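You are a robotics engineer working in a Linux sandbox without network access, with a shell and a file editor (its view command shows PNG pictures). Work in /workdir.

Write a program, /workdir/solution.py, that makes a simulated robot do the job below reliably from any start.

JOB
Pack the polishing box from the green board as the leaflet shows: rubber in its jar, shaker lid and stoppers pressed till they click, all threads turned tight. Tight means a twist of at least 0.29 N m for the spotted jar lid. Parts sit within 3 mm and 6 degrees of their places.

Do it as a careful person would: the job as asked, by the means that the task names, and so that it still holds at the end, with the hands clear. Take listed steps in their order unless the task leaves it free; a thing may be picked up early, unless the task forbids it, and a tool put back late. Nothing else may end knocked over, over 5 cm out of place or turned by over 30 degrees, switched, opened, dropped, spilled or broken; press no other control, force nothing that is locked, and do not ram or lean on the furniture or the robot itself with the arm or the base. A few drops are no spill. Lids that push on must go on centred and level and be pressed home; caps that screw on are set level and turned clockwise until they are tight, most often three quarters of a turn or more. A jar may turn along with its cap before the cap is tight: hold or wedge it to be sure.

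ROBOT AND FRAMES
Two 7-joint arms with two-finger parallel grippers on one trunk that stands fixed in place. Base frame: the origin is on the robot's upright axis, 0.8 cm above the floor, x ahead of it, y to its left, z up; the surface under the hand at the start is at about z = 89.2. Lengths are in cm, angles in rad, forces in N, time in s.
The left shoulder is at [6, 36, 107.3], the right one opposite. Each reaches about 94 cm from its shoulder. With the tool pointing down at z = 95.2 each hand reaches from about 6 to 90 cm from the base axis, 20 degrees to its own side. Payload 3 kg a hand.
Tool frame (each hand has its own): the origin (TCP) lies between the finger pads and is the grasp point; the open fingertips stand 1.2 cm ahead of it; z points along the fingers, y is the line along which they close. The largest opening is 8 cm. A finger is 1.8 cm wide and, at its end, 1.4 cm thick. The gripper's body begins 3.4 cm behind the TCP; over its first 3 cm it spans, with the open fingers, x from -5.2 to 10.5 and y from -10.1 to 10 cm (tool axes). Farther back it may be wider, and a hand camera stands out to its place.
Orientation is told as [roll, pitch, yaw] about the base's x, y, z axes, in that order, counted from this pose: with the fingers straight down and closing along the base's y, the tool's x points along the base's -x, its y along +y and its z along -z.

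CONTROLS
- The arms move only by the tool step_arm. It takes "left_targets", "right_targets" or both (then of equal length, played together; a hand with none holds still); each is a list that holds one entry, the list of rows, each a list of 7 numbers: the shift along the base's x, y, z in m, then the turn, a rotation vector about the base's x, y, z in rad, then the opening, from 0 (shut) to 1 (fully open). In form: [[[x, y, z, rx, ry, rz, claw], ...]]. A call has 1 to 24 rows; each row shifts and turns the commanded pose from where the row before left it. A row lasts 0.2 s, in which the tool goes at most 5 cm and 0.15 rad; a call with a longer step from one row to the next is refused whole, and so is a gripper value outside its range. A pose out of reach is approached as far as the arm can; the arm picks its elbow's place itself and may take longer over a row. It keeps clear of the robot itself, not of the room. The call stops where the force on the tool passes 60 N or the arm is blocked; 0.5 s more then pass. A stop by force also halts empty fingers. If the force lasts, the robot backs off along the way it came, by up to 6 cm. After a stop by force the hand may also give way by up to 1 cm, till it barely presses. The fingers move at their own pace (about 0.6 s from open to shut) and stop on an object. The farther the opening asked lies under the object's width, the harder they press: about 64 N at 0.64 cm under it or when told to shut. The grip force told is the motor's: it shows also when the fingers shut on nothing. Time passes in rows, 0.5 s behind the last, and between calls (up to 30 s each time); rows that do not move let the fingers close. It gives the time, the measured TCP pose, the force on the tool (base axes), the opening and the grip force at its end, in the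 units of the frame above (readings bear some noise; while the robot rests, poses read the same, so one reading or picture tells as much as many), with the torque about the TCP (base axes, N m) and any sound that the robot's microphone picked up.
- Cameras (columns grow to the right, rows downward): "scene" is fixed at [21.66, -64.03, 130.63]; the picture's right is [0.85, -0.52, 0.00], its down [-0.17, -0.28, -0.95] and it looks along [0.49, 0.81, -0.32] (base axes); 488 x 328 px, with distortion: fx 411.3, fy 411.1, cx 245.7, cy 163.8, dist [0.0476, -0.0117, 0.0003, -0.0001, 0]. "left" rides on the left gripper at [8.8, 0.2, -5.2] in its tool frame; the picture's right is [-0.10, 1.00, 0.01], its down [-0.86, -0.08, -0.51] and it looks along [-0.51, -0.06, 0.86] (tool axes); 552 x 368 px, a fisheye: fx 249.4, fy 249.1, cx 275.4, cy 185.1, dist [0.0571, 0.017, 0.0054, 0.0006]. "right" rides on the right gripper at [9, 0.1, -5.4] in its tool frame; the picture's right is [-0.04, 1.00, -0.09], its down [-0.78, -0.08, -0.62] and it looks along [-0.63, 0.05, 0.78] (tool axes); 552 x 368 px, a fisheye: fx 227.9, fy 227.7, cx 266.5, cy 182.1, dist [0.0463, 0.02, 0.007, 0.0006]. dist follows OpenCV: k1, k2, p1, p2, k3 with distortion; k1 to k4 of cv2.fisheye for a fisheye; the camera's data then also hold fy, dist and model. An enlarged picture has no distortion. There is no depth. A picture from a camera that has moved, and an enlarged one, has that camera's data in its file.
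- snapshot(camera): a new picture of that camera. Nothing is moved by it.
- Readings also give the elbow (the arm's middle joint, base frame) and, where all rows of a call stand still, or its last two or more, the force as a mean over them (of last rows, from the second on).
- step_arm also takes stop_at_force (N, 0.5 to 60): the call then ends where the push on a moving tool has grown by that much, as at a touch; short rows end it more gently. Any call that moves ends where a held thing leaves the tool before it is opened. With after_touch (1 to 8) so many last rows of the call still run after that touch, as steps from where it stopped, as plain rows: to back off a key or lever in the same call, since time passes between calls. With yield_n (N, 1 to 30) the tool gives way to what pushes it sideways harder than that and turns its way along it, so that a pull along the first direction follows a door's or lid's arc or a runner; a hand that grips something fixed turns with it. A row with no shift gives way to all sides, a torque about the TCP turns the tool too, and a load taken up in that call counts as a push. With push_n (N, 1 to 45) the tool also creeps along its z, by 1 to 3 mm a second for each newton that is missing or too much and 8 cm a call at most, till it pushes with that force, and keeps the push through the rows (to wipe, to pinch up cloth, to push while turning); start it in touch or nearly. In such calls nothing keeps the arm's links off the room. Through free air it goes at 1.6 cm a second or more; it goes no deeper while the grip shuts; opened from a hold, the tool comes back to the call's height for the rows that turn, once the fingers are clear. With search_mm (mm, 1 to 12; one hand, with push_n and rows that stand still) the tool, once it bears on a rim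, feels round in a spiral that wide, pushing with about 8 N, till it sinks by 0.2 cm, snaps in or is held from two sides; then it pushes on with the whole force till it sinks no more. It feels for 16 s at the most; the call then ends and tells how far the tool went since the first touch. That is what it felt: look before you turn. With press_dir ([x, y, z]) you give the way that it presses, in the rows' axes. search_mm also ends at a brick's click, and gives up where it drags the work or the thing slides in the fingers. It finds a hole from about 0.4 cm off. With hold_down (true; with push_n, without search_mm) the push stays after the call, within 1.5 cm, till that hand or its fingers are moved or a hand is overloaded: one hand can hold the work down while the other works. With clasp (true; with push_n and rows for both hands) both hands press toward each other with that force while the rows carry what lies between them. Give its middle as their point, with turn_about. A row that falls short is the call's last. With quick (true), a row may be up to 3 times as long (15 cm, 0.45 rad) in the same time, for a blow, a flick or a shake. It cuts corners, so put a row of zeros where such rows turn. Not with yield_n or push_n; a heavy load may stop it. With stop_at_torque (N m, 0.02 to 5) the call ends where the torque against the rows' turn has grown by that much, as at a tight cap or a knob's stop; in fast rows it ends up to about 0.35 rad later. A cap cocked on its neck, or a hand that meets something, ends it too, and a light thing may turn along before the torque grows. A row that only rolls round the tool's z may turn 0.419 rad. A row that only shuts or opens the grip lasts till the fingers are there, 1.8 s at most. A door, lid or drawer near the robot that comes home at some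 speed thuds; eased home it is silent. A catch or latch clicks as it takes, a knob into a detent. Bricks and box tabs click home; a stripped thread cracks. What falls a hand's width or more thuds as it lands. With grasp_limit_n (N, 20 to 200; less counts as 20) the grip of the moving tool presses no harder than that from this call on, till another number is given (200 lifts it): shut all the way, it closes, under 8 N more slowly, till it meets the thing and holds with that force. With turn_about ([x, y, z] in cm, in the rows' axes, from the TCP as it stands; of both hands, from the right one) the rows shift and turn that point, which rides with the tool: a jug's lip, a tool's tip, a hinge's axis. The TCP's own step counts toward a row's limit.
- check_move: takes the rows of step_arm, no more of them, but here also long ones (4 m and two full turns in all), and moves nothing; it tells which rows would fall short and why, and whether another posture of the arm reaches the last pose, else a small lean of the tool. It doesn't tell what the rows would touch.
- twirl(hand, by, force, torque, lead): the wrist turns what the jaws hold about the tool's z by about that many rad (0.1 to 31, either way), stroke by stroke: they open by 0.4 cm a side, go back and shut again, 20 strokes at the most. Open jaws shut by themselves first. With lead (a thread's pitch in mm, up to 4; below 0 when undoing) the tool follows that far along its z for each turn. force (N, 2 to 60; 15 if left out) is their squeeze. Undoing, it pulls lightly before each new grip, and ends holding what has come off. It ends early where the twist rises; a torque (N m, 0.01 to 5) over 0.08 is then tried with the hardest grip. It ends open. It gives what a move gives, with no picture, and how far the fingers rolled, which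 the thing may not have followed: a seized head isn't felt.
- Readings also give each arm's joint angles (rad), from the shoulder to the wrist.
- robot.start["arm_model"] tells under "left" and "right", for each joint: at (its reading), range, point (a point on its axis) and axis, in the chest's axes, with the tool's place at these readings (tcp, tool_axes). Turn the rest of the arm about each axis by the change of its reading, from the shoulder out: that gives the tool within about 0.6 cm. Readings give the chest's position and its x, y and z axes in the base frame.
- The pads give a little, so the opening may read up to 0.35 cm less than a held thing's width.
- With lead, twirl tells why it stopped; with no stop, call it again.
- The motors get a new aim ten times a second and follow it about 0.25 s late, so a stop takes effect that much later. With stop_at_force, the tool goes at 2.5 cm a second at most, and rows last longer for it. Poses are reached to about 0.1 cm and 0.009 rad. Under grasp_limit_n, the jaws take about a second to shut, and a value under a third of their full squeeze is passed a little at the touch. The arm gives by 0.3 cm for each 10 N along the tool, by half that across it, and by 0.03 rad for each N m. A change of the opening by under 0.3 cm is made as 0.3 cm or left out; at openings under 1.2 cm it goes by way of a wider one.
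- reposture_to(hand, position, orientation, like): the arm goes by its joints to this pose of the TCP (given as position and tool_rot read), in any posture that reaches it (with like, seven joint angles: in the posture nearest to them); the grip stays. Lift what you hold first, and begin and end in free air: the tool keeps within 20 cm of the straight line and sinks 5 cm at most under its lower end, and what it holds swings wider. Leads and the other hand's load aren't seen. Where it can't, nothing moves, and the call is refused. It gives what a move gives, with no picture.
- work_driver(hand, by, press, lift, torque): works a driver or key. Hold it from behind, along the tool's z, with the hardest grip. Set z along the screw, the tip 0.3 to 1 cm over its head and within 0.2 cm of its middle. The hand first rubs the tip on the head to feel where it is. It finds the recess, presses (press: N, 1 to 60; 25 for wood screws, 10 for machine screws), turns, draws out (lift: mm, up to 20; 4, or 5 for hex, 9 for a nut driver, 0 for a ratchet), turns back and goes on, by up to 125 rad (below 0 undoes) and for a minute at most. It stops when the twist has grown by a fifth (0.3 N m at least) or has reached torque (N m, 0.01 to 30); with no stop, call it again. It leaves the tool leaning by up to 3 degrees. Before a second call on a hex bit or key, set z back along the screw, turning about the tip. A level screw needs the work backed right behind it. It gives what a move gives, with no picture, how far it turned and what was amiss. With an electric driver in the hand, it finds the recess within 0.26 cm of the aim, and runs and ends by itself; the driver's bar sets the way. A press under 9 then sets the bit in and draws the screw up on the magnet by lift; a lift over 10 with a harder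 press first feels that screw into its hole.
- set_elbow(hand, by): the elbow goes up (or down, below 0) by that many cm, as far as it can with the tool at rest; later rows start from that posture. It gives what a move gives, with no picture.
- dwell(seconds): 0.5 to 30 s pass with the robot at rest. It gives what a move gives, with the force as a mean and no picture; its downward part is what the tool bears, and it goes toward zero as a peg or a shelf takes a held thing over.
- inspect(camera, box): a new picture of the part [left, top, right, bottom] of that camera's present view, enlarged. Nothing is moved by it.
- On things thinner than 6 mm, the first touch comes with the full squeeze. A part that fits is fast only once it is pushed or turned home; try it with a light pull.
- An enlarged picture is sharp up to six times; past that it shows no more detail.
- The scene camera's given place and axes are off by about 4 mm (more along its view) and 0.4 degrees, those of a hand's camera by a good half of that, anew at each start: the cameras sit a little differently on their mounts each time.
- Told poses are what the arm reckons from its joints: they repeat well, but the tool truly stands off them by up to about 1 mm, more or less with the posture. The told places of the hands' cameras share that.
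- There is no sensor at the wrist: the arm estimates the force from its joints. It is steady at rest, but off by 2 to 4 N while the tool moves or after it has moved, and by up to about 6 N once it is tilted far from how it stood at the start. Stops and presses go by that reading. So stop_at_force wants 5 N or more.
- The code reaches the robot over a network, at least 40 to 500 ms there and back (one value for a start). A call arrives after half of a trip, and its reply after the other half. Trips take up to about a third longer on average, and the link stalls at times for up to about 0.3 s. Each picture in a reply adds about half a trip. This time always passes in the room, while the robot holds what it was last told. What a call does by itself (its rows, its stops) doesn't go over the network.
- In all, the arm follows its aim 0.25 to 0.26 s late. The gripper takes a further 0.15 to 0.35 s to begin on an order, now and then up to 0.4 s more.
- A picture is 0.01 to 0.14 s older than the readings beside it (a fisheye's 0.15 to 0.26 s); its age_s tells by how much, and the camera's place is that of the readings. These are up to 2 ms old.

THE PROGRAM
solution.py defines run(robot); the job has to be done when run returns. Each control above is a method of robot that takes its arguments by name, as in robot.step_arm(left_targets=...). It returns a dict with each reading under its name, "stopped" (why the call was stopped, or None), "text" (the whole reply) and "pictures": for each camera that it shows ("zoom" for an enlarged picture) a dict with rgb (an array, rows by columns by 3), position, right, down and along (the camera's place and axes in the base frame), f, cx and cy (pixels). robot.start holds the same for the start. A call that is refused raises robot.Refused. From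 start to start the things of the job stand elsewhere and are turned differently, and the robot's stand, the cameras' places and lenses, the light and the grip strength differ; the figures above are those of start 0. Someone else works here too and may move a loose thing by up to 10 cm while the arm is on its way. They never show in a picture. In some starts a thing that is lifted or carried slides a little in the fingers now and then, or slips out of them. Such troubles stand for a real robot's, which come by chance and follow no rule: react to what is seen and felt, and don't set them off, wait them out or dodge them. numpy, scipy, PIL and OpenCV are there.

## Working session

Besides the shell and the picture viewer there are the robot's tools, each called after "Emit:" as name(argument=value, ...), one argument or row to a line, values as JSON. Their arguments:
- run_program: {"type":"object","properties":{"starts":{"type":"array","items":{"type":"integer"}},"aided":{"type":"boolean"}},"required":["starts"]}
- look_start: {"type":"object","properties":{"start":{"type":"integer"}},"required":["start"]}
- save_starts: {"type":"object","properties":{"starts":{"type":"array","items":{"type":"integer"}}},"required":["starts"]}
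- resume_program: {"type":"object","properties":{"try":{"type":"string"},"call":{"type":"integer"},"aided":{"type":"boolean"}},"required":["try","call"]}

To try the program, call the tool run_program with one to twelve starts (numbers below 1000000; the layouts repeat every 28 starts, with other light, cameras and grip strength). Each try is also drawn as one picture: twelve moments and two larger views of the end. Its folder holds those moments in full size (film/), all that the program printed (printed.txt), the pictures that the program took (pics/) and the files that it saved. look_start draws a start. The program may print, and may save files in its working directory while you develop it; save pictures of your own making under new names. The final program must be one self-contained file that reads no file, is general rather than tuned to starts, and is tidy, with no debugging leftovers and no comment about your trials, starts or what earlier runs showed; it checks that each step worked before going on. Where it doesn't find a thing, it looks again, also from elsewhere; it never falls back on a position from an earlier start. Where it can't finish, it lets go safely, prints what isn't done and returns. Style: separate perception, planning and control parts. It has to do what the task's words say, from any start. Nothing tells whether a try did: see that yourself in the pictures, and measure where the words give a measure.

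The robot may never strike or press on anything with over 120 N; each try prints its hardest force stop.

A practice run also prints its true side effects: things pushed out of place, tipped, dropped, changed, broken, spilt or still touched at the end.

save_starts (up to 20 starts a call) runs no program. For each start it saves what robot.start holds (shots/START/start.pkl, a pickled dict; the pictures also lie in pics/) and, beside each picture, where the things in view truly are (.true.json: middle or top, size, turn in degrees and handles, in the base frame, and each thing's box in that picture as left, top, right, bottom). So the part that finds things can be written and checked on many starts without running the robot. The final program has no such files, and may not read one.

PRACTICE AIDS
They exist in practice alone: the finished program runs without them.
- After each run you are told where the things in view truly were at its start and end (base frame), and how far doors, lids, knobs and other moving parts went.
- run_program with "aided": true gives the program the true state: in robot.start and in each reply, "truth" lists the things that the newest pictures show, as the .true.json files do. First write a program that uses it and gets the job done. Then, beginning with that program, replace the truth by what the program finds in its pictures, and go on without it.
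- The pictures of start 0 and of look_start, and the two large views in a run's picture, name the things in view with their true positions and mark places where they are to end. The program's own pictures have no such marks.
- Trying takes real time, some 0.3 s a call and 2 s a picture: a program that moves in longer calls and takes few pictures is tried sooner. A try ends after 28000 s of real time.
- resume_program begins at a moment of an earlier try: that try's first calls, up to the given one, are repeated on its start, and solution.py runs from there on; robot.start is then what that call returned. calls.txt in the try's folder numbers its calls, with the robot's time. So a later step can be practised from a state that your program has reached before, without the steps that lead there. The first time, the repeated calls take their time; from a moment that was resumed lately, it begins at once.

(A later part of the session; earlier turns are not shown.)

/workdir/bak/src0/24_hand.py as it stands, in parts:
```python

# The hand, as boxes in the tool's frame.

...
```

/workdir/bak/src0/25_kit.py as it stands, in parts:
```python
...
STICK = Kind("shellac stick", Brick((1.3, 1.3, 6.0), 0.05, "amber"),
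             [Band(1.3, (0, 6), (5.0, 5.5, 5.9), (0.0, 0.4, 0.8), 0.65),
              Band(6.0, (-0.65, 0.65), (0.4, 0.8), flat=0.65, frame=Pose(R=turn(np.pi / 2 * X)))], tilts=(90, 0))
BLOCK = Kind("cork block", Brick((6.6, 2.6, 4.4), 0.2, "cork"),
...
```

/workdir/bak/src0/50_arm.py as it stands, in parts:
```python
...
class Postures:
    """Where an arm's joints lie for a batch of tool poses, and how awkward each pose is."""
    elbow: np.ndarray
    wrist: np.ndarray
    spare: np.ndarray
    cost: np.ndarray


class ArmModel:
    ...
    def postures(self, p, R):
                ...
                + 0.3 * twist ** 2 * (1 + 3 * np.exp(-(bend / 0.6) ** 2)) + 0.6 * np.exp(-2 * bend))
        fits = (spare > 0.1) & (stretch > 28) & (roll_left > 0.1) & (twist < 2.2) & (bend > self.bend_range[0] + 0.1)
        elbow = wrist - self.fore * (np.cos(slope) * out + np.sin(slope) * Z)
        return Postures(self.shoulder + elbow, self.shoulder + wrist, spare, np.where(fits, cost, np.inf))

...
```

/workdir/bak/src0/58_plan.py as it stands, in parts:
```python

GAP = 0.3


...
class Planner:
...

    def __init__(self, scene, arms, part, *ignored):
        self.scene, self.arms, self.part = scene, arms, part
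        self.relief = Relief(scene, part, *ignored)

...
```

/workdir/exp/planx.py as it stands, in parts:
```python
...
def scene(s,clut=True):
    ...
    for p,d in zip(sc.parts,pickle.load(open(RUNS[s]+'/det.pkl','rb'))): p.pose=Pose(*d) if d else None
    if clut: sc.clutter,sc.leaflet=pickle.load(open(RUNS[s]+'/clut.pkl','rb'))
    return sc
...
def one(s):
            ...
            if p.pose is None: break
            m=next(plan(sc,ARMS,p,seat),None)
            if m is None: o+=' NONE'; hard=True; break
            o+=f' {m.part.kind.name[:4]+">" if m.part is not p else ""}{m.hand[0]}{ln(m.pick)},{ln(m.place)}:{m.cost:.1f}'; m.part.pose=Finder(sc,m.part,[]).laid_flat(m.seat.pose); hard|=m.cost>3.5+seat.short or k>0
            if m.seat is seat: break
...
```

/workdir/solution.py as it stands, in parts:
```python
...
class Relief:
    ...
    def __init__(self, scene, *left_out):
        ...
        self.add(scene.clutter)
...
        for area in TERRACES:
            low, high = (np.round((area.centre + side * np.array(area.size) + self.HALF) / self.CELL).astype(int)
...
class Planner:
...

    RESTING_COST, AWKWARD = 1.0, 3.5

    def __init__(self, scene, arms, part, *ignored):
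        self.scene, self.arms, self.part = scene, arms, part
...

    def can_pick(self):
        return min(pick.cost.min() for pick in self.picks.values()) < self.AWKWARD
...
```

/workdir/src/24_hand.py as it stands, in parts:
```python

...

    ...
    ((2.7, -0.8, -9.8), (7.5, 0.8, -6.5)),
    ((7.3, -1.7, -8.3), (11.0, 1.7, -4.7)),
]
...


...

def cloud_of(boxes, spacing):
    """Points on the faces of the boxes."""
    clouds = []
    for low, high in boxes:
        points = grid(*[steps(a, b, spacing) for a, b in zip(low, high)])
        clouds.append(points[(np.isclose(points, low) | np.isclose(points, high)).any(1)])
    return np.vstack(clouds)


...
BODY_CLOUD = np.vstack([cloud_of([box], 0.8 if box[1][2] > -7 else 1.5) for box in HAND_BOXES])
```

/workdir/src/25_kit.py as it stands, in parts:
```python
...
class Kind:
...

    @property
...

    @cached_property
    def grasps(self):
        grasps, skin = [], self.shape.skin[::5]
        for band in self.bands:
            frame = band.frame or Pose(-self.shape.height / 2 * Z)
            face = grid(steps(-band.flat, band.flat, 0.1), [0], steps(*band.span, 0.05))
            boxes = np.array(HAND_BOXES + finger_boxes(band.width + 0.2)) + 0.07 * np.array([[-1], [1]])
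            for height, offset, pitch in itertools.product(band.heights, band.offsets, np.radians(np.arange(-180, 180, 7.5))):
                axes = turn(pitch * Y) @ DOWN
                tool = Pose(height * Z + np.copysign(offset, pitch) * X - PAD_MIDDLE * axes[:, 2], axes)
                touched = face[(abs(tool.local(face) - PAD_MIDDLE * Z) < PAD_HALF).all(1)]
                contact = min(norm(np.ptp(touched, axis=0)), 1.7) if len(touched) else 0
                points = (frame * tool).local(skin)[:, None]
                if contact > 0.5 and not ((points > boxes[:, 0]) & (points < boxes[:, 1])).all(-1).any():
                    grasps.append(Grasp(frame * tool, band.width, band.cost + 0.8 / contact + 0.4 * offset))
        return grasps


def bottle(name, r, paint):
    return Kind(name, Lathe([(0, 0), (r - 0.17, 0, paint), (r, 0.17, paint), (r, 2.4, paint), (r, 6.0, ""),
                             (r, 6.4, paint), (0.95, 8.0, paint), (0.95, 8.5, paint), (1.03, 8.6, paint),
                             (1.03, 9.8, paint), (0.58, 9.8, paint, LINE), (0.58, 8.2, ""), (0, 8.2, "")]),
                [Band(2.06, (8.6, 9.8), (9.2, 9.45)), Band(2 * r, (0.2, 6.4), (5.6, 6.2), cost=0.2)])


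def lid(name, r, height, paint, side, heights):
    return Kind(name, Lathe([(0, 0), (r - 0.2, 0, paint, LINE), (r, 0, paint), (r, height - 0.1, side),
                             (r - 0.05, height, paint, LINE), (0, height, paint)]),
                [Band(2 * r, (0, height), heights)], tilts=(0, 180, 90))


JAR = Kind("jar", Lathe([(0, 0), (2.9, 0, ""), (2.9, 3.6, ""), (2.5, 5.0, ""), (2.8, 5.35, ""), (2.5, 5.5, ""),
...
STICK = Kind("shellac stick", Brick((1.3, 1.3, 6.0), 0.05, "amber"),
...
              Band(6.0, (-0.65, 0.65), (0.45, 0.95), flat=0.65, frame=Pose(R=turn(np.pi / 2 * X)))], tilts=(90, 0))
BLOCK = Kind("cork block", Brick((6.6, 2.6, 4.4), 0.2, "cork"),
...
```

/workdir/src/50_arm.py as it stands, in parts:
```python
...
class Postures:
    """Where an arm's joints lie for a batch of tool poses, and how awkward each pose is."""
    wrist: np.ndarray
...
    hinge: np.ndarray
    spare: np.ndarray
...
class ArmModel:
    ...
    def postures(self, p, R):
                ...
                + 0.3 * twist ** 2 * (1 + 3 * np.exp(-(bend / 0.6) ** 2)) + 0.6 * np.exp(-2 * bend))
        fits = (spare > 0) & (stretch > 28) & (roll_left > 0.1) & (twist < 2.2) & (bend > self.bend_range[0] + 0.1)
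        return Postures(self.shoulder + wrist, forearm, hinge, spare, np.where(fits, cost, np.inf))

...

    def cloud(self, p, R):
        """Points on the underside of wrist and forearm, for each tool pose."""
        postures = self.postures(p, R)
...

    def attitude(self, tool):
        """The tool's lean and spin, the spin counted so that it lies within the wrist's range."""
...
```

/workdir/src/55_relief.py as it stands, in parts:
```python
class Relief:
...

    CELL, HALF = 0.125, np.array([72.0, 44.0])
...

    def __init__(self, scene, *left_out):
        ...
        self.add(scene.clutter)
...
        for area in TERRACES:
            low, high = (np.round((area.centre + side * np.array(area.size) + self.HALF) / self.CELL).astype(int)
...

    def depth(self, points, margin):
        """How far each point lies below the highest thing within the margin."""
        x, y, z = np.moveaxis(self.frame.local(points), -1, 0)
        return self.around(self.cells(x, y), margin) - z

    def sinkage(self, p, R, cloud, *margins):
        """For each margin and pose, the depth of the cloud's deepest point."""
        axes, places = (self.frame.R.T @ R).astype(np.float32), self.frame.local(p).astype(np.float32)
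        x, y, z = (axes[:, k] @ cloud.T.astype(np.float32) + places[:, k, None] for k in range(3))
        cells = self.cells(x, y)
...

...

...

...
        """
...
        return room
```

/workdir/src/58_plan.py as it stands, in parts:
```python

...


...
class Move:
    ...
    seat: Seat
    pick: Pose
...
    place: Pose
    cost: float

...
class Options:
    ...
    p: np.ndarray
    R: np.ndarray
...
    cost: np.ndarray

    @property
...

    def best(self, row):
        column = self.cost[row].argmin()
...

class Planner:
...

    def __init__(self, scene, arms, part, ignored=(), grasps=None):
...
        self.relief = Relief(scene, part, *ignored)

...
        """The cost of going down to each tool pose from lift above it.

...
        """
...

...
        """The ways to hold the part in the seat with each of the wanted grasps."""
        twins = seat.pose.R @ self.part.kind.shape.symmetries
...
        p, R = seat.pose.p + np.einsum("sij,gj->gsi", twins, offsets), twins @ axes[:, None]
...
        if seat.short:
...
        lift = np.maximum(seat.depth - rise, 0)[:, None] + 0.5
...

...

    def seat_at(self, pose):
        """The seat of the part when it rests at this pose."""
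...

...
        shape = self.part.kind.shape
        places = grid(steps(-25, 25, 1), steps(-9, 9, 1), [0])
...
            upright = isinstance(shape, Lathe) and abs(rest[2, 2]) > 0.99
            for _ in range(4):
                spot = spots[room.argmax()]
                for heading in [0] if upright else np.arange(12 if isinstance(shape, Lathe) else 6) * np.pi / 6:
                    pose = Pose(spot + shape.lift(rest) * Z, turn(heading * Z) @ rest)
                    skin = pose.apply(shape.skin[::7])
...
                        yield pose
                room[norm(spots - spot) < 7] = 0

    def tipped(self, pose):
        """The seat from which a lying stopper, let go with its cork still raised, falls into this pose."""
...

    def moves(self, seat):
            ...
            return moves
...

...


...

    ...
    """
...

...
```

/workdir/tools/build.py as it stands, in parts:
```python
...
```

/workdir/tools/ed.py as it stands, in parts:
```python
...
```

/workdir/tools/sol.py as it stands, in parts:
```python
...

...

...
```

View /workdir/pics/a.png

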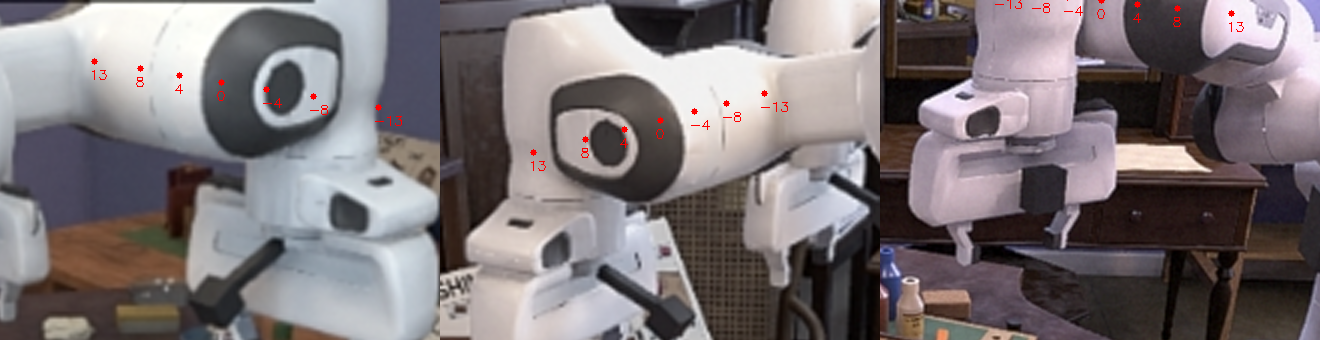

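```bash
cd /workdir && export OMP_NUM_THREADS=1 OPENBLAS_NUM_THREADS=1; cat > /tmp/e.py <<'E'
import sys; sys.path.insert(0,'tools')
from ed import *
between('src/50_arm.py','    def cloud(self','    def attitude','''    def cloud(self, p, R):
        """Points on the underside of wrist and forearm, for each tool pose."""
        postures = self.postures(p, R)
        flange = p - self.length * R[:, :, 2]
        balls = [(flange - 3 * R[:, :, 2], 4.6), ((flange + postures.wrist) / 2, 4.8)]
        balls += [(postures.wrist - back * postures.forearm - inward * self.side * postures.hinge, radius)
                  for back, inward, radius in FOREARM]
        around = np.vstack([level(np.arange(12) * np.pi / 6), unit(level(np.arange(9) * np.pi / 4.5) - 0.8 * Z), -Z])
        return np.concatenate([centre[:, None] + radius * around for centre, radius in balls], 1)

''')
sub('src/50_arm.py','    elbow: np.ndarray\n    wrist: np.ndarray\n','    wrist: np.ndarray\n    forearm: np.ndarray\n',
'''        elbow = wrist - self.fore * (np.cos(slope) * out + np.sin(slope) * Z)
        return Postures(self.shoulder + elbow, self.shoulder + wrist, hinge,''','''        return Postures(self.shoulder + wrist, forearm, hinge,''',
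'(spare > 0.1)','(spare > 0)')
between('src/24_hand.py','\n\n\ndef cloud_of','BODY_CLOUD','''

def cloud_of(boxes, spacing):
    """Points on the faces of the boxes."""
    clouds = []
    for low, high in boxes:
        points = grid(*[steps(a, b, spacing) for a, b in zip(low, high)])
        clouds.append(points[(np.isclose(points, low) | np.isclose(points, high)).any(1)])
    return np.vstack(clouds)


FINGER_CLOUD = np.vstack([cloud_of([box], 0.3 if box[1][2] > 0 else 0.55) for box in finger_boxes(0)[1::2]])
''')
sub('src/24_hand.py','''    ((7.3, -1.7, -8.3), (11.0, 1.7, -4.7)),
]
''','''    ((7.3, -1.7, -8.3), (11.0, 1.7, -4.7)),
]
FOREARM = [(0, 0, 5), (0, 4, 5), (0, 8, 5), (5, 8, 4.2), (10, 7, 3.8), (15, 4.5, 4.3), (20, 1, 5.5), (27, 0, 5.5)]
''',"# The hand, as boxes in the tool's frame.","""# The hand, as boxes in the tool's frame, and the forearm, as balls: how far each lies behind
# the wrist and toward the robot's middle, and its radius.""")
sub('src/55_relief.py','''        self.heights = cv2.dilate(self.heights, disc(0.3 / self.CELL))
''','''        self.heights = cv2.morphologyEx(self.heights, cv2.MORPH_CLOSE, np.ones((13, 13)))
        self.heights[abs(np.arange(self.size[0]) * self.CELL - self.HALF[0]) > self.SURVEYED] = self.UNSEEN
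''','''np.array([72.0, 44.0])
''','''np.array([72.0, 44.0])
    SURVEYED, UNSEEN = 50.0, 14.0
''')
s=open('src/55_relief.py').read(); s=s[:s.index('    def depth(')]+'''    def depth(self, points, margin):
        """How far each point lies below the highest thing within the margin."""
        x, y, z = np.moveaxis(self.frame.local(points), -1, 0)
        return self.around(self.cells(x, y), margin) - z

    def sinkage(self, p, R, cloud, *margins):
        """For each margin and pose, the depth of the cloud's deepest point."""
        axes, places = (self.frame.R.T @ R).astype(np.float32), self.frame.local(p).astype(np.float32)
        x, y, z = (axes[:, k] @ cloud.T.astype(np.float32) + places[:, k, None] for k in range(3))
        cells = self.cells(x, y)
        return np.array([(self.around(cells, margin) - z).max(1) for margin in margins])

    def finger_sinkage(self, p, R, opening, *margins):
        half = R[:, :, 1] * np.reshape(opening, (-1, 1)) / 2
        return np.maximum(*(self.sinkage(p + side * half, R, FINGER_CLOUD * [1, side, 1], *margins) for side in (-1, 1)))

    def room(self, arm, p, R, opening):
        """About how much room, up to 1 cm, the hand has at each pose; below 0 it would touch something.

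        The body and the arm have to keep farther off than the fingers for the same figure.
        """
        margins = np.array([0.125, 0.25, 0.5, 1.0])
        room = np.minimum(margins[:, None], -1.5 * self.finger_sinkage(p, R, opening, *margins)).max(0)
        near = room > -1.2
        body = np.minimum(margins[:, None], -0.6 * self.sinkage(p[near], R[near], BODY_CLOUD, *2 * margins)).max(0)
        cloud = arm.cloud(p[near], R[near])
        links = np.max([np.minimum(0.3 * margin ** 1.7, -0.4 * self.depth(cloud, margin).max(1)) for margin in (1.0, 2.0)], 0)
        room[near] = np.min([room[near], body, links], 0)
        return room
'''; open('src/55_relief.py','w').write(s)
sub('src/58_plan.py','''GAP = 0.3
''','''GAP, LEAST_ROOM = 0.3, 0.12
''','''    pick: Pose
    place: Pose
''','''    pick: Pose
    opening: float
    place: Pose
''','''    R: np.ndarray
    cost: np.ndarray

    def best(self, row):
        column = self.cost[row].argmin()
        return Pose(self.p[row, column], self.R[row, column])''','''    R: np.ndarray
    opening: np.ndarray
    cost: np.ndarray

    @property
    def usable(self):
        return self.cost.min(1) < BLOCKED

    def best(self, row):
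        column = self.cost[row].argmin()
        return Pose(self.p[row, column], self.R[row, column]), self.opening[row, column]''',
'GAP, LEAST_ROOM = 0.3, 0.12\n','GAP, LEAST_ROOM = 0.3, 0.12\nRESTING, AWKWARD, BLOCKED = 1.0, 3.5, 20.0\n','    RESTING_COST, AWKWARD = 1.0, 3.5\n\n','')
between('src/58_plan.py','    def rate(','    def seat_at','''    def rate(self, arm, p, R, opening, lift=0.5, gap=1.0):
        """The cost of going down to each tool pose from lift above it.

        Past BLOCKED it tells how far the pose is from being possible.
        """
        low, high = arm.postures(p, R), arm.postures(p + lift * Z, R)
        cost = np.maximum(low.cost, high.cost) + 0.8 * angle_between(R[:, :, 2], -Z) ** 2
        room = np.where(np.isfinite(cost), gap, np.where(low.spare < 0.1, low.spare - 6, -np.inf))
        for batch in np.array_split(np.flatnonzero(np.isfinite(cost)), np.isfinite(cost).sum() // 200 + 1):
            room[batch] = np.minimum(room[batch], self.relief.room(arm, p[batch], R[batch], opening[batch]))
        return np.where(room > LEAST_ROOM, cost + 0.2 / np.maximum(room, LEAST_ROOM) - 0.2, BLOCKED + 1 - room)

    def options(self, hand, seat, wanted=True):
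        """The ways to hold the part in the seat with each of the wanted grasps."""
        twins = seat.pose.R @ self.part.kind.shape.symmetries
        offsets, axes = stack([grasp.tool for grasp in self.grasps])
        p, R = seat.pose.p + np.einsum("sij,gj->gsi", twins, offsets), twins @ axes[:, None]
        opening = np.outer([min(grasp.width + 2 * GAP, WIDEST) for grasp in self.grasps], np.ones(len(twins)))
        these = np.reshape(wanted, (-1, 1)) & (R[..., 2, 2] < -0.3) & (abs(R[..., 2, 1]) < 0.6)
        cost, rise = np.full(these.shape, np.inf), np.zeros(these.sum())
        if seat.short:
            rise = (self.relief.finger_sinkage(p[these], R[these], opening[these], 0.25)[0] + 0.15).clip(0, seat.short)
            p[these, 2] += rise
        lift = np.maximum(seat.depth - rise, 0)[:, None] + 0.5
        cost[these] = self.rate(self.arms[hand], p[these], R[these], opening[these], lift) + rise
        return Options(p, R, opening, cost)

    def nudge(self, arm, picks):
        """Adjusts the best of the picks to a cramped place: the jaws may close a little askew and off centre."""
        rows = picks.cost.min(1).argsort()[:60]
        columns = picks.cost[rows].argmin(1)
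        widths = np.array([self.grasps[row].width for row in rows])
        limits = np.c_[np.minimum(0.17, 0.35 / widths), np.full(len(rows), 0.07), np.minimum(0.25, 0.7 / widths),
                       np.minimum(2, (WIDEST - widths) / 2), np.full(len(rows), GAP - LEAST_ROOM)]
        R0 = picks.R[rows, columns]
        middles = picks.p[rows, columns] + PAD_MIDDLE * R0[:, :, 2]
        changes, random = np.zeros(limits.shape), np.random.default_rng(0)
        for count, spread in ((60, 0.6), (40, 0.5), (24, 0.4), (16, 0.3), (10, 0.2), (8, 0.15), (8, 0.1)):
            k = np.resize(picks.cost[rows, columns].argsort()[:count], 480)
            tried = (changes[k] + spread * random.standard_normal((480, 5)) * (random.random((480, 5)) < 0.6)).clip(-1, 1)
            roll, pitch, twist, aside, closer = (tried ** [1, 1, 1, 3, 1] * limits[k]).T
            R = (Rotation.from_rotvec(twist[:, None] * Z).as_matrix() @ R0[k]
                 @ Rotation.from_rotvec(np.c_[roll, pitch, 0 * roll]).as_matrix())
            p, gap = middles[k] + R @ (-PAD_MIDDLE * Z) + aside[:, None] * R[:, :, 1], GAP - abs(closer)
            opening = widths[k] + 2 * (gap + abs(aside)) + 0.6 * abs(roll) + 1.5 * abs(twist) * (not self.is_round)
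            cost = self.rate(arm, p, R, opening, gap=gap) + 0.4 * np.sum(tried[:, :4] ** 2, 1) + BLOCKED * (opening > WIDEST)
            for i in cost.argsort():
                at = rows[k[i]], columns[k[i]]
                if cost[i] < picks.cost[at]:
                    picks.p[at], picks.R[at], picks.opening[at], picks.cost[at] = p[i], R[i], opening[i], cost[i]
                    changes[k[i]] = tried[i]

    @property
    def is_round(self):
        """Whether the part looks the same from all sides as it stands."""
        return isinstance(self.part.kind.shape, Lathe) and abs(self.part.pose.axis[2]) > 0.9

''')
between('src/58_plan.py','    @cached_property\n    def picks','    def resting_poses','''    @cached_property
    def picks(self):
        picks = {hand: self.options(hand, self.seat_at(self.part.pose)) for hand in self.arms}
        if min(pick.cost.min() for pick in picks.values()) > AWKWARD - 1:
            for hand, pick in picks.items():
                if pick.cost.min() < BLOCKED + 8:
                    self.nudge(self.arms[hand], pick)
        return picks

    @property
    def pick_cost(self):
        return min(pick.cost.min() for pick in self.picks.values())

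    def carries(self, picks, seat, places=None):
        """The cheapest move from the picks to the seat for each hand and grasp, best first."""
        moves = []
        for hand, pick in picks.items():
            if pick.usable.any():
                place = places[hand] if places else self.options(hand, seat, pick.usable)
                costs = pick.cost.min(1) + place.cost.min(1) + [grasp.cost for grasp in self.grasps]
                moves += [Move(hand, self.part, self.grasps[row], seat, *pick.best(row), place.best(row)[0], costs[row])
                          for row in costs.argsort()[:12] if costs[row] < BLOCKED]
        return sorted(moves, key=lambda move: move.cost)

    def needed_space(self):
        """Points of the hand and arm at the best pick."""
        hand, pick = min(self.picks.items(), key=lambda item: item[1].cost.min())
        tool, opening = pick.best(pick.cost.min(1).argmin())
        return np.vstack([tool.apply(cloud_of(HAND_BOXES + finger_boxes(opening), 1.5)), self.arms[hand].cloud(*stack([tool]))[0]])

''')
between('src/58_plan.py','    def resting_poses','    def tipped','''    def resting_poses(self, rests, reserved=np.zeros((0, 3))):
        """Poses in which the part can rest on the roomiest bare spots of the board, clear of the reserved points."""
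        shape = self.part.kind.shape
        places = grid(steps(-25, 25, 1), steps(-9, 9, 1), [0])
        spots = self.scene.box.apply(places)
        free = cv2.distanceTransform((self.relief.heights <= 0).astype(np.uint8), cv2.DIST_L2, 5) * Relief.CELL
        far = np.maximum(np.min([norm(spots - arm.shoulder) for arm in self.arms.values()], 0) - 76, 0)
        for rest in rests:
            low = reserved[reserved[:, 2] < self.scene.box.p[2] + 2 * shape.lift(rest) + 2]
            room = np.minimum(free.reshape(-1)[self.relief.cells(*places.T[:2])] - 0.5 * far,
                              KDTree(low[:, :2]).query(spots[:, :2])[0] - 3)
            upright = isinstance(shape, Lathe) and abs(rest[2, 2]) > 0.99
            for _ in range(4):
                spot = spots[room.argmax()]
                for heading in [0] if upright else np.arange(12 if isinstance(shape, Lathe) else 6) * np.pi / 6:
                    pose = Pose(spot + shape.lift(rest) * Z, turn(heading * Z) @ rest)
                    skin = pose.apply(shape.skin[::7])
                    if room.max() > 1.5 and self.relief.depth(skin, 1.0).max() < 0.05 and np.ptp(self.scene.ground(skin)) < 0.05:
                        yield pose
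                room[norm(spots - spot) < 7] = 0

''')
between('src/58_plan.py','    def can_pick','def route(','''    def moves(self, seat):
        """Moves to the seat or, where that is awkward, to a resting place on the way; best first."""
        places = {hand: self.options(hand, seat) for hand in self.arms}
        moves = self.carries(self.picks, seat, places)
        if moves and moves[0].cost < AWKWARD + seat.short:
            return moves
        for pose in self.resting_poses(self.part.kind.safe_rests):
            stop = self.seat_at(pose)
            upturned = self.part.kind is STOPPER and self.part.pose.axis[2] < -0.5 and abs(pose.axis[2]) < 0.1
            firsts = self.carries(self.picks, self.tipped(pose) if upturned else stop)[:3]
            if firsts:
                picks = {hand: self.options(hand, stop, places[hand].usable) for hand in self.arms}
                for second in self.carries(picks, seat, places)[:1]:
                    moves += [replace(first, cost=first.cost + second.cost + RESTING) for first in firsts]
        return sorted(moves, key=lambda move: move.cost)

    def removals(self, reserved):
        """Moves that set the part down clear of the reserved points, best first."""
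        poses = self.resting_poses(self.part.kind.safe_rests, reserved)
        return sorted((move for pose in poses for move in self.carries(self.picks, self.seat_at(pose))[:4]),
                      key=lambda move: move.cost)


def plan(scene, arms, part, seat):
    """Moves that bring the part nearer to its seat, best first.

    Where loose parts keep the hand from it, the first moves take one of those away.
    """
    planner = Planner(scene, arms, part)
    if planner.pick_cost > AWKWARD:
        blockers = [other for other in scene.others(part) if not other.packed and norm(other.pose.p - part.pose.p) < 35]
        cleared = Planner(scene, arms, part, blockers)
        enough = max(AWKWARD, cleared.pick_cost + RESTING)
        if enough < min(planner.pick_cost, BLOCKED):
            for other in sorted(blockers, key=lambda other: -norm(other.pose.p - part.pose.p)):
                trial = Planner(scene, arms, part, [each for each in blockers if each is not other])
                if trial.pick_cost < enough:
                    cleared = trial
                    blockers.remove(other)
            for blocker in blockers:
                yield from Planner(scene, arms, blocker).removals(cleared.needed_space())
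    yield from planner.moves(seat)


''')
sub('src/58_plan.py','''part, *ignored):
        self.scene, self.arms, self.part = scene, arms, part
''','''part, ignored=(), grasps=None):
        self.scene, self.arms, self.part, self.grasps = scene, arms, part, grasps or part.kind.grasps
''')
sub('src/25_kit.py','''    @cached_property
    def grasps(self):''','''    @property
    def safe_rests(self):
        """The ways in which the part may be put down: lying, or upright if it is not slender."""
        stands = self.shape.height < 6 * self.shape.radius
        return [rest for rest in self.rests if abs(rest[2, 2]) < 0.1 or (stands and rest[2, 2] > 0.9)]

    @cached_property
    def grasps(self):''',
'[Band(1.3, (0, 6), (5.0, 5.5, 5.9), (0.0, 0.4, 0.8), 0.65),','[Band(1.3, (0, 6), (5.0, 5.5, 5.9), (0.0, 0.45, 0.8), 0.65), Band(1.3, (0, 6), (3.5, 4.8, 6.0), (0.95,), 0.65),',
'(0.4, 0.8), flat=0.65, frame','(0.45, 0.95), flat=0.65, frame')
E
python3 /tmp/e.py; python3 tools/build.py lib; timeout 570 python3 exp/planx.py
```

```text
{'spirit bottle': 109, 'oil bottle': 109, 'polish bottle': 103, 'spotted jar lid': 144, 'cork block': 450, 'shellac stick': 572, 'shaker': 75, 'jar': 66, 'shaker lid': 138, 'brush': 316, 'rubber': 69, 'stopper': 472} 1.2716619968414307
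1: |stick NONE |block r-22,68:4.9 |stopper NONE |stopper NONE 11s
2: |stick r22,23:8.5 r53,-38:3.7 |stopper l-23,68:4.3 15s
3: |stick l0,0:8.0 l45,-45:4.7 |spirit r7,12:4.3 r45,-45:2.1 10s
4: |rubber l10,-8:9.0 l-30,60:5.8 |stick oil >r8,8:0.8 r0,0:7.3 l45,-45:3.6 |spirit NONE |stopper r0,0:6.0 r38,-53:3.7 |stopper NONE 14s
5: |stick l15,15:8.1 l45,-45:3.9 9s
6: |stick oil >l-22,-23:1.2 l-8,-8:8.2 r53,-38:4.1 9s
7: |stick l0,0:11.8 l-15,-15:7.4 r60,-30:4.2 |stopper NONE |stopper l-23,68:4.4 15s
8: |stick l0,0:8.4 l53,-38:5.0 9s
9: |shaker lid l35,38:4.8 |stick r7,8:7.6 l45,-45:4.3 |stopper NONE |stopper NONE 11s
10: |stick oil >l0,0:0.8 NONE |block r-22,68:5.0 l0,0:0.8 11s
11: |stick l17,15:8.9 r53,-38:3.8 |stopper r23,-68:4.1 14s
12: |shaker l10,0:7.2 l-30,60:4.9 |shaker lid l36,37:4.9 |stick r-8,-8:5.9 r38,-53:3.3 |spirit r7,8:4.2 r45,-45:2.1 |oil l-22,68:4.0 14s
13: |jar lid NONE |shaker lid l38,38:4.5 |stick l0,0:11.0 l0,0:6.4 r60,-30:3.9 |spirit r12,8:4.4 r45,-45:2.0 10s
14: |stick l0,0:7.6 l60,-30:4.2 |spirit r7,8:4.5 l-23,68:2.7 |stopper NONE |stopper NONE 9s
15: |shaker lid NONE |stick NONE |block r-22,68:4.0 8s
16: |jar lid NONE |stick r0,0:7.6 r60,-30:4.0 |stopper NONE 9s
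17: |stick NONE |block r-30,60:6.4 l0,0:1.4 8s
18: |jar lid NONE |stick l-4,0:7.8 l53,-38:5.1 |stopper NONE |stopper r30,-60:3.9 14s
19: |stick l0,0:10.0 l0,0:6.3 r60,-30:4.0 |spirit r12,8:4.8 r45,-45:2.1 |stopper r23,-68:4.2 15s
21: |shaker lid l29,53:4.6 |stick r-15,-15:8.6 r60,-30:4.1 |stopper l0,0:6.0 l30,-60:3.8 12s
26: |stick l-7,-8:9.4 l53,-38:5.3 8s
28: |stick r-36,53:5.5 |block r-22,68:4.2 |spirit NONE |stopper l-23,68:4.3 14s
```

```bash
cd /workdir && export OMP_NUM_THREADS=1 OPENBLAS_NUM_THREADS=1; cat > exp/pdbg.py <<'E'
import sys; A=sys.argv[1:]; sys.argv=sys.argv[:1]; sys.path.insert(0,'exp')
from planx import *
def upto(s,name):
    sc=scene(s)
    for step in itertools.chain(*STEPS):
        ps=[p for p in sc.parts if p.kind is step.kind and not p.packed]; p=min(ps,key=lambda p:p.pose.axis[2] if p.pose else 0); seat=Seat(sc.box*step.place,step.depth,step.short)
        if name in step.kind.name: return sc,p,seat
        p.pose=seat.pose; p.packed=True
for a in A:
    s,name=a.split(':'); sc,p,seat=upto(int(s),name)
    for ign in ([],[o for o in sc.parts if not o.packed],sc.parts):
        pl=Planner(sc,ARMS,p,ign); h,pk=min(pl.picks.items(),key=lambda i:i[1].cost.min()); T,op=pk.best(pk.cost.min(1).argmin()); r=pl.relief; P,R=stack([T])
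        ac=ARMS[h].cloud(P,R)[0]; d=r.depth(ac,1.); bc=T.apply(BODY_CLOUD); db=r.depth(bc,.25)
        print(a,len(ign),sc.box.local(p.pose.p).round(1),f'pick {pl.pick_cost:.1f}',h,ln(T),'f',r.finger_sinkage(P,R,op,.125).round(2)[0],'b',db.max().round(1),sc.box.local(bc[db.argmax()]).round(),'a',d.max().round(1),sc.box.local(ac[d.argmax()]).round(),'sp',ARMS[h].postures(P,R).spare.round(1))
        if pl.pick_cost<BLOCKED:
            poses=list(pl.resting_poses(p.kind.safe_rests)); print('  rests',len(poses),{tuple(sc.box.local(q.p)[:2].round().tolist()) for q in poses},'firsts',sum(bool(pl.carries(pl.picks,pl.tipped(q) if p.kind is STOPPER else pl.seat_at(q))) for q in poses)); break
E
python3 exp/pdbg.py 1:stick 10:stick 15:stick 17:stick 1:stopper 7:stopper 4:spirit 28:spirit "15:shaker lid" "16:jar lid"
```

```text
1:stick 0 [17.4 -5.5  0.6] pick 1.2 right -7 f [-0.36] b -0.5 [12.  1.  5.] a -15.7 [ 21. -11.  17.] sp [31.8]
  rests 24 {(-20.0, -1.0), (-18.0, -9.0), (-17.0, 6.0), (-24.0, 5.0)} firsts 1
10:stick 0 [19.4 -3.2  0.7] pick 21.4 left 39 f [0.12] b 0.2 [ 15. -13.   6.] a -12.0 [ 26. -24.  11.] sp [16.6]
10:stick 9 [19.4 -3.2  0.7] pick 0.5 left 15 f [-0.55] b -3.3 [20. -7.  5.] a -15.6 [ 21. -11.  17.] sp [16.5]
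  rests 24 {(25.0, 5.0), (20.0, 0.0), (-24.0, 5.0), (-20.0, -1.0)} firsts 24
15:stick 0 [20.3 -2.5  0.6] pick 2.0 left -28 f [-0.18] b -0.4 [12. -8.  5.] a -11.9 [ 24. -22.  11.] sp [13.4]
  rests 24 {(-21.0, 1.0), (-18.0, -9.0), (25.0, -1.0), (-25.0, 7.0)} firsts 4
17:stick 0 [19.9 -2.2  0.7] pick 0.8 left 0 f [-0.75] b -0.4 [12. -3.  5.] a -13.0 [ 11. -13.  20.] sp [6.2]
  rests 24 {(18.0, -1.0), (-19.0, 9.0), (-20.0, -0.0), (-25.0, 5.0)} firsts 23
1:stopper 0 [34.8 -6.4 -0.1] pick 0.1 left 0 f [-0.6] b -3.9 [25. -9.  5.] a -16.0 [ 26. -12.  18.] sp [4.5]
  rests 52 {(23.0, 3.0), (19.0, 9.0), (-24.0, 5.0), (-20.0, -1.0)} firsts 0
7:stopper 0 [ 20.  -16.7  -0.1] pick 0.2 left 0 f [-0.6] b -2.6 [ 22. -10.   4.] a -17.5 [ 21. -29.  16.] sp [23.2]
  rests 52 {(25.0, 5.0), (20.0, 0.0), (-24.0, 5.0), (-20.0, -1.0)} firsts 0
4:spirit 0 [34.8 20.1  0.8] pick 23.6 right 45 f [1.33] b 2.0 [40. 11. -3.] a 2.2 [20.  1.  8.] sp [0.]
4:spirit 6 [34.8 20.1  0.8] pick 23.6 right 45 f [1.33] b 2.0 [40. 11. -3.] a -5.0 [27.  1.  5.] sp [0.]
4:spirit 14 [34.8 20.1  0.8] pick 23.6 right 45 f [1.33] b 2.0 [40. 11. -3.] a -5.0 [27.  1.  5.] sp [0.]
28:spirit 0 [36.5 11.   0.8] pick 0.1 right 7 f [-1.03] b -5.4 [35. 21.  4.] a -17.6 [32. -1. 16.] sp [14.1]
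  rests 26 {(-20.0, -1.0), (-18.0, -9.0), (25.0, 9.0), (-24.0, 5.0)} firsts 0
15:shaker lid 0 [-30.3  16.8  -0.7] pick 22.0 left 45 f [0.05] b 0.7 [-36.   7.   4.] a 1.6 [-10.  -6.   8.] sp [0.]
15:shaker lid 10 [-30.3  16.8  -0.7] pick 22.0 left 45 f [-0.12] b 1.0 [-37.   8.   3.] a 1.4 [-11.  -4.   8.] sp [0.]
15:shaker lid 14 [-30.3  16.8  -0.7] pick 21.6 left 45 f [-0.09] b 0.4 [-18.  19.   4.] a -0.5 [-13.  -4.   6.] sp [0.]
16:jar lid 0 [-29.8  16.2  -0.5] pick 22.6 left -45 f [-0.25] b 2.6 [-30.   5.  -4.] a 3.9 [-25.  -7.   8.] sp [0.]
16:jar lid 12 [-29.8  16.2  -0.5] pick 21.9 left 44 f [-0.19] b 1.3 [-40.  10.   3.] a -3.8 [-27.  -8.   6.] sp [0.3]
16:jar lid 14 [-29.8  16.2  -0.5] pick 21.9 left 44 f [-0.19] b 1.3 [-40.  10.   3.] a -3.8 [-27.  -8.   6.] sp [0.3]
```

```bash
cd /workdir && export OMP_NUM_THREADS=1 OPENBLAS_NUM_THREADS=1; python3 - <<'E'
s=open('src/58_plan.py').read(); tail=s[s.index('def route('):]
open('src/60_route.py','w').write('\n\n'+tail)
E
cat > src/58_plan.py <<'E'


GAP, LEAST_ROOM = 0.3, 0.12
RESTING, CLEARING, AWKWARD, BLOCKED = 1.0, 2.5, 3.5, 20.0


@dataclass
class Seat:
    """Where a part is to be put down.

    It goes straight down by depth to get there, and may be let go as much as short above it.
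    """
    pose: Pose
    depth: float = 0.0
    short: float = 0.0


@dataclass
class Reach:
    """A hand at a part: the tool's pose and opening, and whether loose parts are in its way."""
    hand: str
    tool: Pose
    opening: float
    hindered: bool


@dataclass
class Move:
    """One carry: a hand takes the part with this grasp and puts it in the seat.

    reaches holds its pick and its place, then those of the carry that is to follow, if any.
    """
    part: Part
    grasp: Grasp
    seat: Seat
    reaches: list
    cost: float


@dataclass
class Options:
    """One hand's reaches for each grasp (rows) and each symmetric twin of a part's pose (columns)."""
    hand: str
    p: np.ndarray
    R: np.ndarray
    opening: np.ndarray
    cost: np.ndarray
    hindered: np.ndarray

    @property
    def usable(self):
        return self.cost.min(1) < BLOCKED

    def best(self, row):
        at = row, self.cost[row].argmin()
        return Reach(self.hand, Pose(self.p[at], self.R[at]), self.opening[at], self.hindered[at])


def cheapest_first(moves):
    return sorted(moves, key=lambda move: move.cost)


class Planner:
    """Works out how to carry one part through the scene as it is now."""

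    def __init__(self, scene, arms, part, grasps=None):
        self.scene, self.arms, self.part, self.grasps = scene, arms, part, grasps or part.kind.grasps
        self.relief = Relief(scene, part)
        self.cleared = Relief(scene, part, *(other for other in scene.parts if not other.packed))

    def rate(self, arm, p, R, opening, lift=0.5, gap=1.0):
        """The cost of going down to each tool pose from lift above it, and whether loose parts have to go first.

        Past BLOCKED, the cost tells how far the pose is from being possible.
        """
        low, high = arm.postures(p, R), arm.postures(p + lift * Z, R)
        strain = np.maximum(low.cost, high.cost) + 0.8 * angle_between(R[:, :, 2], -Z) ** 2
        costs, doubtful = [], np.isfinite(strain)
        for relief, extra in ((self.relief, 0), (self.cleared, CLEARING)):
            room = np.where(doubtful, gap, np.where(low.spare < 0.1, low.spare - 3, -np.inf))
            for batch in np.array_split(np.flatnonzero(doubtful), doubtful.sum() // 200 + 1):
                room[batch] = np.minimum(room[batch], relief.room(arm, p[batch], R[batch], opening[batch]))
            costs.append(np.where(room > LEAST_ROOM, strain + extra + 0.2 / room.clip(LEAST_ROOM) - 0.2, BLOCKED + 1 - room))
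            doubtful &= room <= LEAST_ROOM
        return np.minimum(*costs), costs[1] < costs[0]

    def options(self, hand, seat, wanted=True):
        """The ways to hold the part in the seat with each of the wanted grasps."""
        twins = seat.pose.R @ self.part.kind.shape.symmetries
        offsets, axes = stack([grasp.tool for grasp in self.grasps])
        p, R = seat.pose.p + np.einsum("sij,gj->gsi", twins, offsets), twins @ axes[:, None]
        opening = np.outer([min(grasp.width + 2 * GAP, WIDEST) for grasp in self.grasps], np.ones(len(twins)))
        these = np.reshape(wanted, (-1, 1)) & (R[..., 2, 2] < -0.3) & (abs(R[..., 2, 1]) < 0.6)
        cost, hindered, rise = np.full(these.shape, np.inf), np.zeros_like(these), np.zeros(these.shape)
        if seat.short:
            rise[these] = (self.relief.finger_sinkage(p[these], R[these], opening[these], 0.25)[0] + 0.17).clip(0, seat.short)
            p[..., 2] += rise
        lift = np.maximum(seat.depth - rise[these], 0)[:, None] + 0.5
        cost[these], hindered[these] = self.rate(self.arms[hand], p[these], R[these], opening[these], lift)
        return Options(hand, p, R, opening, cost + rise, hindered)

    def nudge(self, picks):
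        """Adjusts the best of the picks to a cramped place: the jaws may close a little askew and off centre."""
        rows, columns = np.unravel_index(picks.cost.argsort(None)[:120], picks.cost.shape)
        widths = np.array([self.grasps[row].width for row in rows])
        limits = np.c_[np.minimum(0.17, 0.4 / widths), np.minimum(0.25, 0.7 / widths), np.minimum(2, (WIDEST - widths) / 2 - 0.15),
                       np.tile([0.07, 0.2, GAP - LEAST_ROOM], (len(rows), 1))]
        standing = isinstance(self.part.kind.shape, Lathe) and abs(self.part.pose.axis[2]) > 0.9
        axes = picks.R[rows, columns]
        middles = picks.p[rows, columns] + PAD_MIDDLE * axes[:, :, 2]
        changes, random = np.zeros(limits.shape), np.random.default_rng(0)
        for count, spread in zip(np.geomspace(120, 8, 10).astype(int), np.geomspace(0.9, 0.1, 10)):
            k = np.resize(picks.cost[rows, columns].argsort()[:count], 480)
            tried = (changes[k] + spread * random.standard_normal((480, 6)) * (random.random((480, 6)) < 0.6)).clip(-1, 1)
            roll, twist, aside, pitch, ahead, closer = (tried * limits[k]).T
            R = (Rotation.from_rotvec(twist[:, None] * Z).as_matrix() @ axes[k]
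                 @ Rotation.from_rotvec(np.c_[roll, pitch, 0 * roll]).as_matrix())
            p = middles[k] - PAD_MIDDLE * R[:, :, 2] + aside[:, None] * R[:, :, 1] + ahead[:, None] * np.cross(R[:, :, 1], Z)
            gap = GAP - abs(closer)
            opening = widths[k] + 2 * (gap + abs(aside)) + 0.6 * abs(roll) + (0 if standing else 1.5 * abs(twist))
            cost, hindered = self.rate(self.arms[picks.hand], p, R, opening, gap=gap)
            cost += np.where(cost < BLOCKED, 0.3, 0.01) * np.sum(tried[:, :5] ** 2, 1) + BLOCKED * (opening > WIDEST)
            for i in cost.argsort():
                at = rows[k[i]], columns[k[i]]
                if cost[i] < picks.cost[at]:
                    picks.p[at], picks.R[at], picks.opening[at] = p[i], R[i], opening[i]
                    picks.cost[at], picks.hindered[at], changes[k[i]] = cost[i], hindered[i], tried[i]

    @cached_property
    def picks(self):
        picks = [self.options(hand, self.seat_at(self.part.pose)) for hand in self.arms]
        if min(pick.cost.min() for pick in picks) > CLEARING:
            for pick in picks:
                if pick.cost.min() < BLOCKED + 6:
                    self.nudge(pick)
        return picks

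    def seat_at(self, pose):
        """The seat of the part when it rests at this pose."""
        shape = self.part.kind.shape
        if isinstance(shape, Lathe) and abs(pose.axis[2]) < 0.999:
            across = unit(np.cross(Z, pose.axis))
            pose = Pose(pose.p, np.c_[np.cross(across, pose.axis), across, pose.axis])
        place = self.scene.box.local(pose.p - shape.lift(pose.R) * Z)
        return Seat(pose, max([0] + [hole.rim - place[2] for hole in HOLES if hole.covers(place[:2])]))

    def carries(self, picks, seat, places=None):
        """The cheapest moves from the picks to the seat, for several grasps of each hand."""
        moves = []
        for pick in picks:
            if pick.usable.any():
                place = places[pick.hand] if places else self.options(pick.hand, seat, pick.usable)
                costs = pick.cost.min(1) + place.cost.min(1) + [grasp.cost for grasp in self.grasps]
                moves += [Move(self.part, self.grasps[row], seat, [pick.best(row), place.best(row)], costs[row])
                          for row in costs.argsort()[:12] if costs[row] < BLOCKED]
        return cheapest_first(moves)

    def resting_poses(self, reserved=np.zeros((0, 3))):
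        """Poses in which the part can rest on roomy spots of the board or next to it, clear of the reserved points."""
        shape, spots, rooms = self.part.kind.shape, [], []
        for height, places in ((0, grid(steps(-25, 25, 1), steps(-9, 9, 1))), (TABLE, grid(steps(-24, 35, 1), steps(-19, 6, 1)))):
            bare = (self.relief.heights <= max(height, -0.1)).astype(np.uint8)
            rooms.append(cv2.distanceTransform(bare, cv2.DIST_L2, 5).reshape(-1)[self.relief.cells(*places.T)] * Relief.CELL)
            spots.append(self.scene.box.apply(np.c_[places, np.full(len(places), height)]))
        spots, rooms = np.vstack(spots), np.concatenate(rooms)
        stretch = np.min([norm(spots - arm.shoulder) for arm in self.arms.values()], 0)
        for rest in self.part.kind.safe_rests:
            low = reserved[reserved[:, 2] < self.scene.box.p[2] + 2 * shape.lift(rest) + 2]
            room = np.minimum(rooms, KDTree(low[:, :2]).query(spots[:, :2])[0] - 3)
            appeal = np.where(room > 2, room.clip(0, 7) - 0.5 * (stretch - 76).clip(0) - 0.04 * norm(spots - self.part.pose.p), -np.inf)
            upright = isinstance(shape, Lathe) and abs(rest[2, 2]) > 0.99
            for _ in range(5):
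                spot = spots[appeal.argmax()]
                for heading in [0] if upright else np.arange(12 if isinstance(shape, Lathe) else 6) * np.pi / 6:
                    pose = Pose(spot + shape.lift(rest) * Z, turn(heading * Z) @ rest)
                    skin = pose.apply(shape.skin[::7])
                    if appeal.max() > -5 and self.relief.depth(skin, 1.0).max() < 0.05 and np.ptp(self.scene.ground(skin)) < 0.05:
                        yield pose
                appeal[norm(spots - spot) < 11] = -np.inf

    def tipped(self, pose):
        """The seat from which a stopper, let go with its cork still raised, falls into this lying pose."""
        axes = turn(0.39 * np.cross(Z, pose.axis)) @ pose.R
        shape = self.part.kind.shape
        return self.seat_at(Pose(pose.p + (shape.lift(axes) - shape.lift(pose.R)) * Z, axes))

    def moves(self, seat):
        """Moves to the seat or, where that is awkward, to a resting place on the way; best first."""
        places = {hand: self.options(hand, seat) for hand in self.arms}
        moves = self.carries(self.picks, seat, places)
        if moves and moves[0].cost < AWKWARD + seat.short:
            return moves
        for pose in self.resting_poses():
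            stop = self.seat_at(pose)
            upturned = self.part.kind is STOPPER and self.part.pose.axis[2] < -0.5 and abs(pose.axis[2]) < 0.1
            firsts = self.carries(self.picks, self.tipped(pose) if upturned else stop)[:3]
            if firsts and firsts[0].cost < min([move.cost for move in moves], default=np.inf):
                picks = [self.options(hand, stop, places[hand].usable) for hand in self.arms]
                for second in self.carries(picks, seat, places)[:1]:
                    moves += [replace(first, reaches=first.reaches + second.reaches, cost=first.cost + second.cost + RESTING)
                              for first in firsts]
        return cheapest_first(moves)

    def removals(self, reserved):
        """Moves that set the part down clear of the reserved points, best first."""
        moves = (move for pose in self.resting_poses(reserved) for move in self.carries(self.picks, self.seat_at(pose))[:4])
        return cheapest_first(move for move in moves if not any(reach.hindered for reach in move.reaches))

    def space(self, reaches):
        """Points of hand and arm at these reaches."""
        return np.vstack([np.vstack([reach.tool.apply(cloud_of(HAND_BOXES + finger_boxes(reach.opening), 0.8)),
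                                     self.arms[reach.hand].cloud(*stack([reach.tool]))[0]]) for reach in reaches])

    def blockers(self, reaches):
        """The loose parts that come near the hand or arm at these reaches, the worst first."""
        space, overlaps = self.space(reaches), {}
        for other in self.scene.others(self.part):
            skin = other.pose.apply(other.kind.shape.skin[::10])
            gaps = KDTree(space[space[:, 2] < skin[:, 2].max() + 0.4, :2]).query(skin[:, :2])[0]
            if not other.packed and gaps.min() < 1.4:
                overlaps[other] = np.exp(-2 * gaps).mean()
        return sorted(overlaps, key=overlaps.get, reverse=True)

    def plan(self, seat):
        """Moves that bring the part nearer to its seat, best first; where loose parts hinder one, moves of those."""
        tried = []
        for move in self.moves(seat):
            hindered = [reach for reach in move.reaches if reach.hindered]
            if not hindered:
                yield move
            elif len(tried) < 6:
                for blocker in self.blockers(hindered):
                    tried.append(blocker)
                    yield from Planner(self.scene, self.arms, blocker).removals(self.space(move.reaches))[:8]
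E
cat > /tmp/e.py <<'E'
import sys; sys.path.insert(0,'tools')
from ed import *
sub('src/25_kit.py','(5.6, 6.2), cost=0.2)]','(3.5, 5.6, 6.2), cost=0.2),\n                 Band(2 * r, (0.2, 6.4), (1.2,), cost=1.0)]')
sub('src/50_arm.py','(spare > 0)','(spare > -0.1)')
sub('exp/planx.py','next(plan(sc,ARMS,p,seat),None)','next(Planner(sc,ARMS,p).plan(seat),None)','{m.hand[0]}{ln(m.pick)},{ln(m.place)}','{m.reaches[0].hand[0]}{ln(m.reaches[0].tool)},{ln(m.reaches[1].tool)}',"    if clut:","    if sc.parts[3].pose and sc.parts[3].pose.axis[2]<0: sc.parts[3].pose.R=sc.parts[3].pose.R@DOWN\n    if clut:",'m.cost>3.5+','m.cost>4.5+')
E
python3 /tmp/e.py; python3 tools/build.py lib; python3 exp/clut.py; timeout 500 python3 exp/planx.py
```

```text
{'spirit bottle': 164, 'oil bottle': 169, 'polish bottle': 154, 'spotted jar lid': 144, 'cork block': 450, 'shellac stick': 572, 'shaker': 75, 'jar': 66, 'shaker lid': 138, 'brush': 316, 'rubber': 69, 'stopper': 472} 1.4783573150634766
1: |stick l-3,0:7.9 r45,-45:4.8 |block r-22,68:4.9 |stopper r45,-23:7.0 r30,-60:3.5 |stopper r45,-23:6.8 r30,-60:3.4 36s
2: |stick r22,23:8.1 r45,-45:3.5 27s
3: |stick l0,0:7.5 l45,-45:4.4 |spirit r0,0:4.2 r45,-45:2.1 20s
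4: |rubber l10,-8:8.4 r45,-45:5.3 |stick r6,0:6.9 l45,-45:3.6 |spirit r-27,-23:7.5 r46,-45:2.7 |stopper r0,0:5.9 r38,-53:3.5 |stopper r45,-23:7.3 r45,-45:3.7 33s
5: |stick l15,15:7.2 l45,-45:4.0 14s
6: |stick r7,8:6.7 r45,-45:3.8 14s
7: |stick r0,0:8.0 r45,-45:4.9 |stopper r45,-23:7.0 l23,-68:3.5 37s
8: |stick l0,0:6.1 r45,-45:3.2 13s
9: |stick spir>r7,8:0.8 oil >r7,8:0.8 r7,8:5.3 r45,-45:2.6 |stopper l45,-23:6.8 r45,-45:3.3 |stopper l45,-23:6.7 r45,-45:3.0 38s
10: |stick oil >r0,0:0.8 l0,0:8.4 r53,-38:5.2 |block r-22,68:4.7 l0,0:0.7 25s
11: |stick cork>l15,15:0.8 spir>r8,8:0.8 r45,-45:5.9 41s
12: |shaker l10,0:5.8 r45,-45:3.5 |stick r-8,-8:5.1 r45,-45:2.6 |spirit r0,0:4.0 r45,-45:1.9 |oil l8,8:3.9 r45,-45:2.0 26s
13: |stick l0,0:7.4 l45,-45:4.5 |spirit r0,0:4.0 r45,-45:1.9 19s
14: |stick l-9,0:6.5 r45,-45:3.5 |spirit r0,0:4.5 l-23,68:2.6 |stopper l45,-23:7.1 l38,-53:3.5 |stopper r45,-23:6.9 r45,-45:3.4 33s
15: |shaker lid NONE |stick spir>r0,0:0.8 poli>r7,8:0.9 r45,-45:4.5 29s
16: |jar lid NONE |stick r0,0:7.0 l45,-45:3.8 |stopper l45,-23:7.1 r45,-45:3.3 22s
17: |stick l0,0:6.7 r45,-45:3.9 |block r-23,68:5.5 r15,15:1.4 17s
18: |stick cork>l0,0:0.7 oil >r7,8:0.8 poli>r7,8:0.8 r45,-45:2.8 |stopper r45,-23:7.0 r30,-60:3.4 52s
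19: |stick l0,0:7.2 r45,-45:4.4 |spirit r0,0:4.0 r45,-45:2.0 30s
21: |stick l7,8:7.6 l45,-45:4.6 |stopper l0,0:5.5 r38,-52:3.3 24s
26: |stick r7,8:7.4 r45,-45:3.6 14s
28: |stick r-36,53:5.6 |spirit r-30,60:4.3 l8,8:0.8 34s
```

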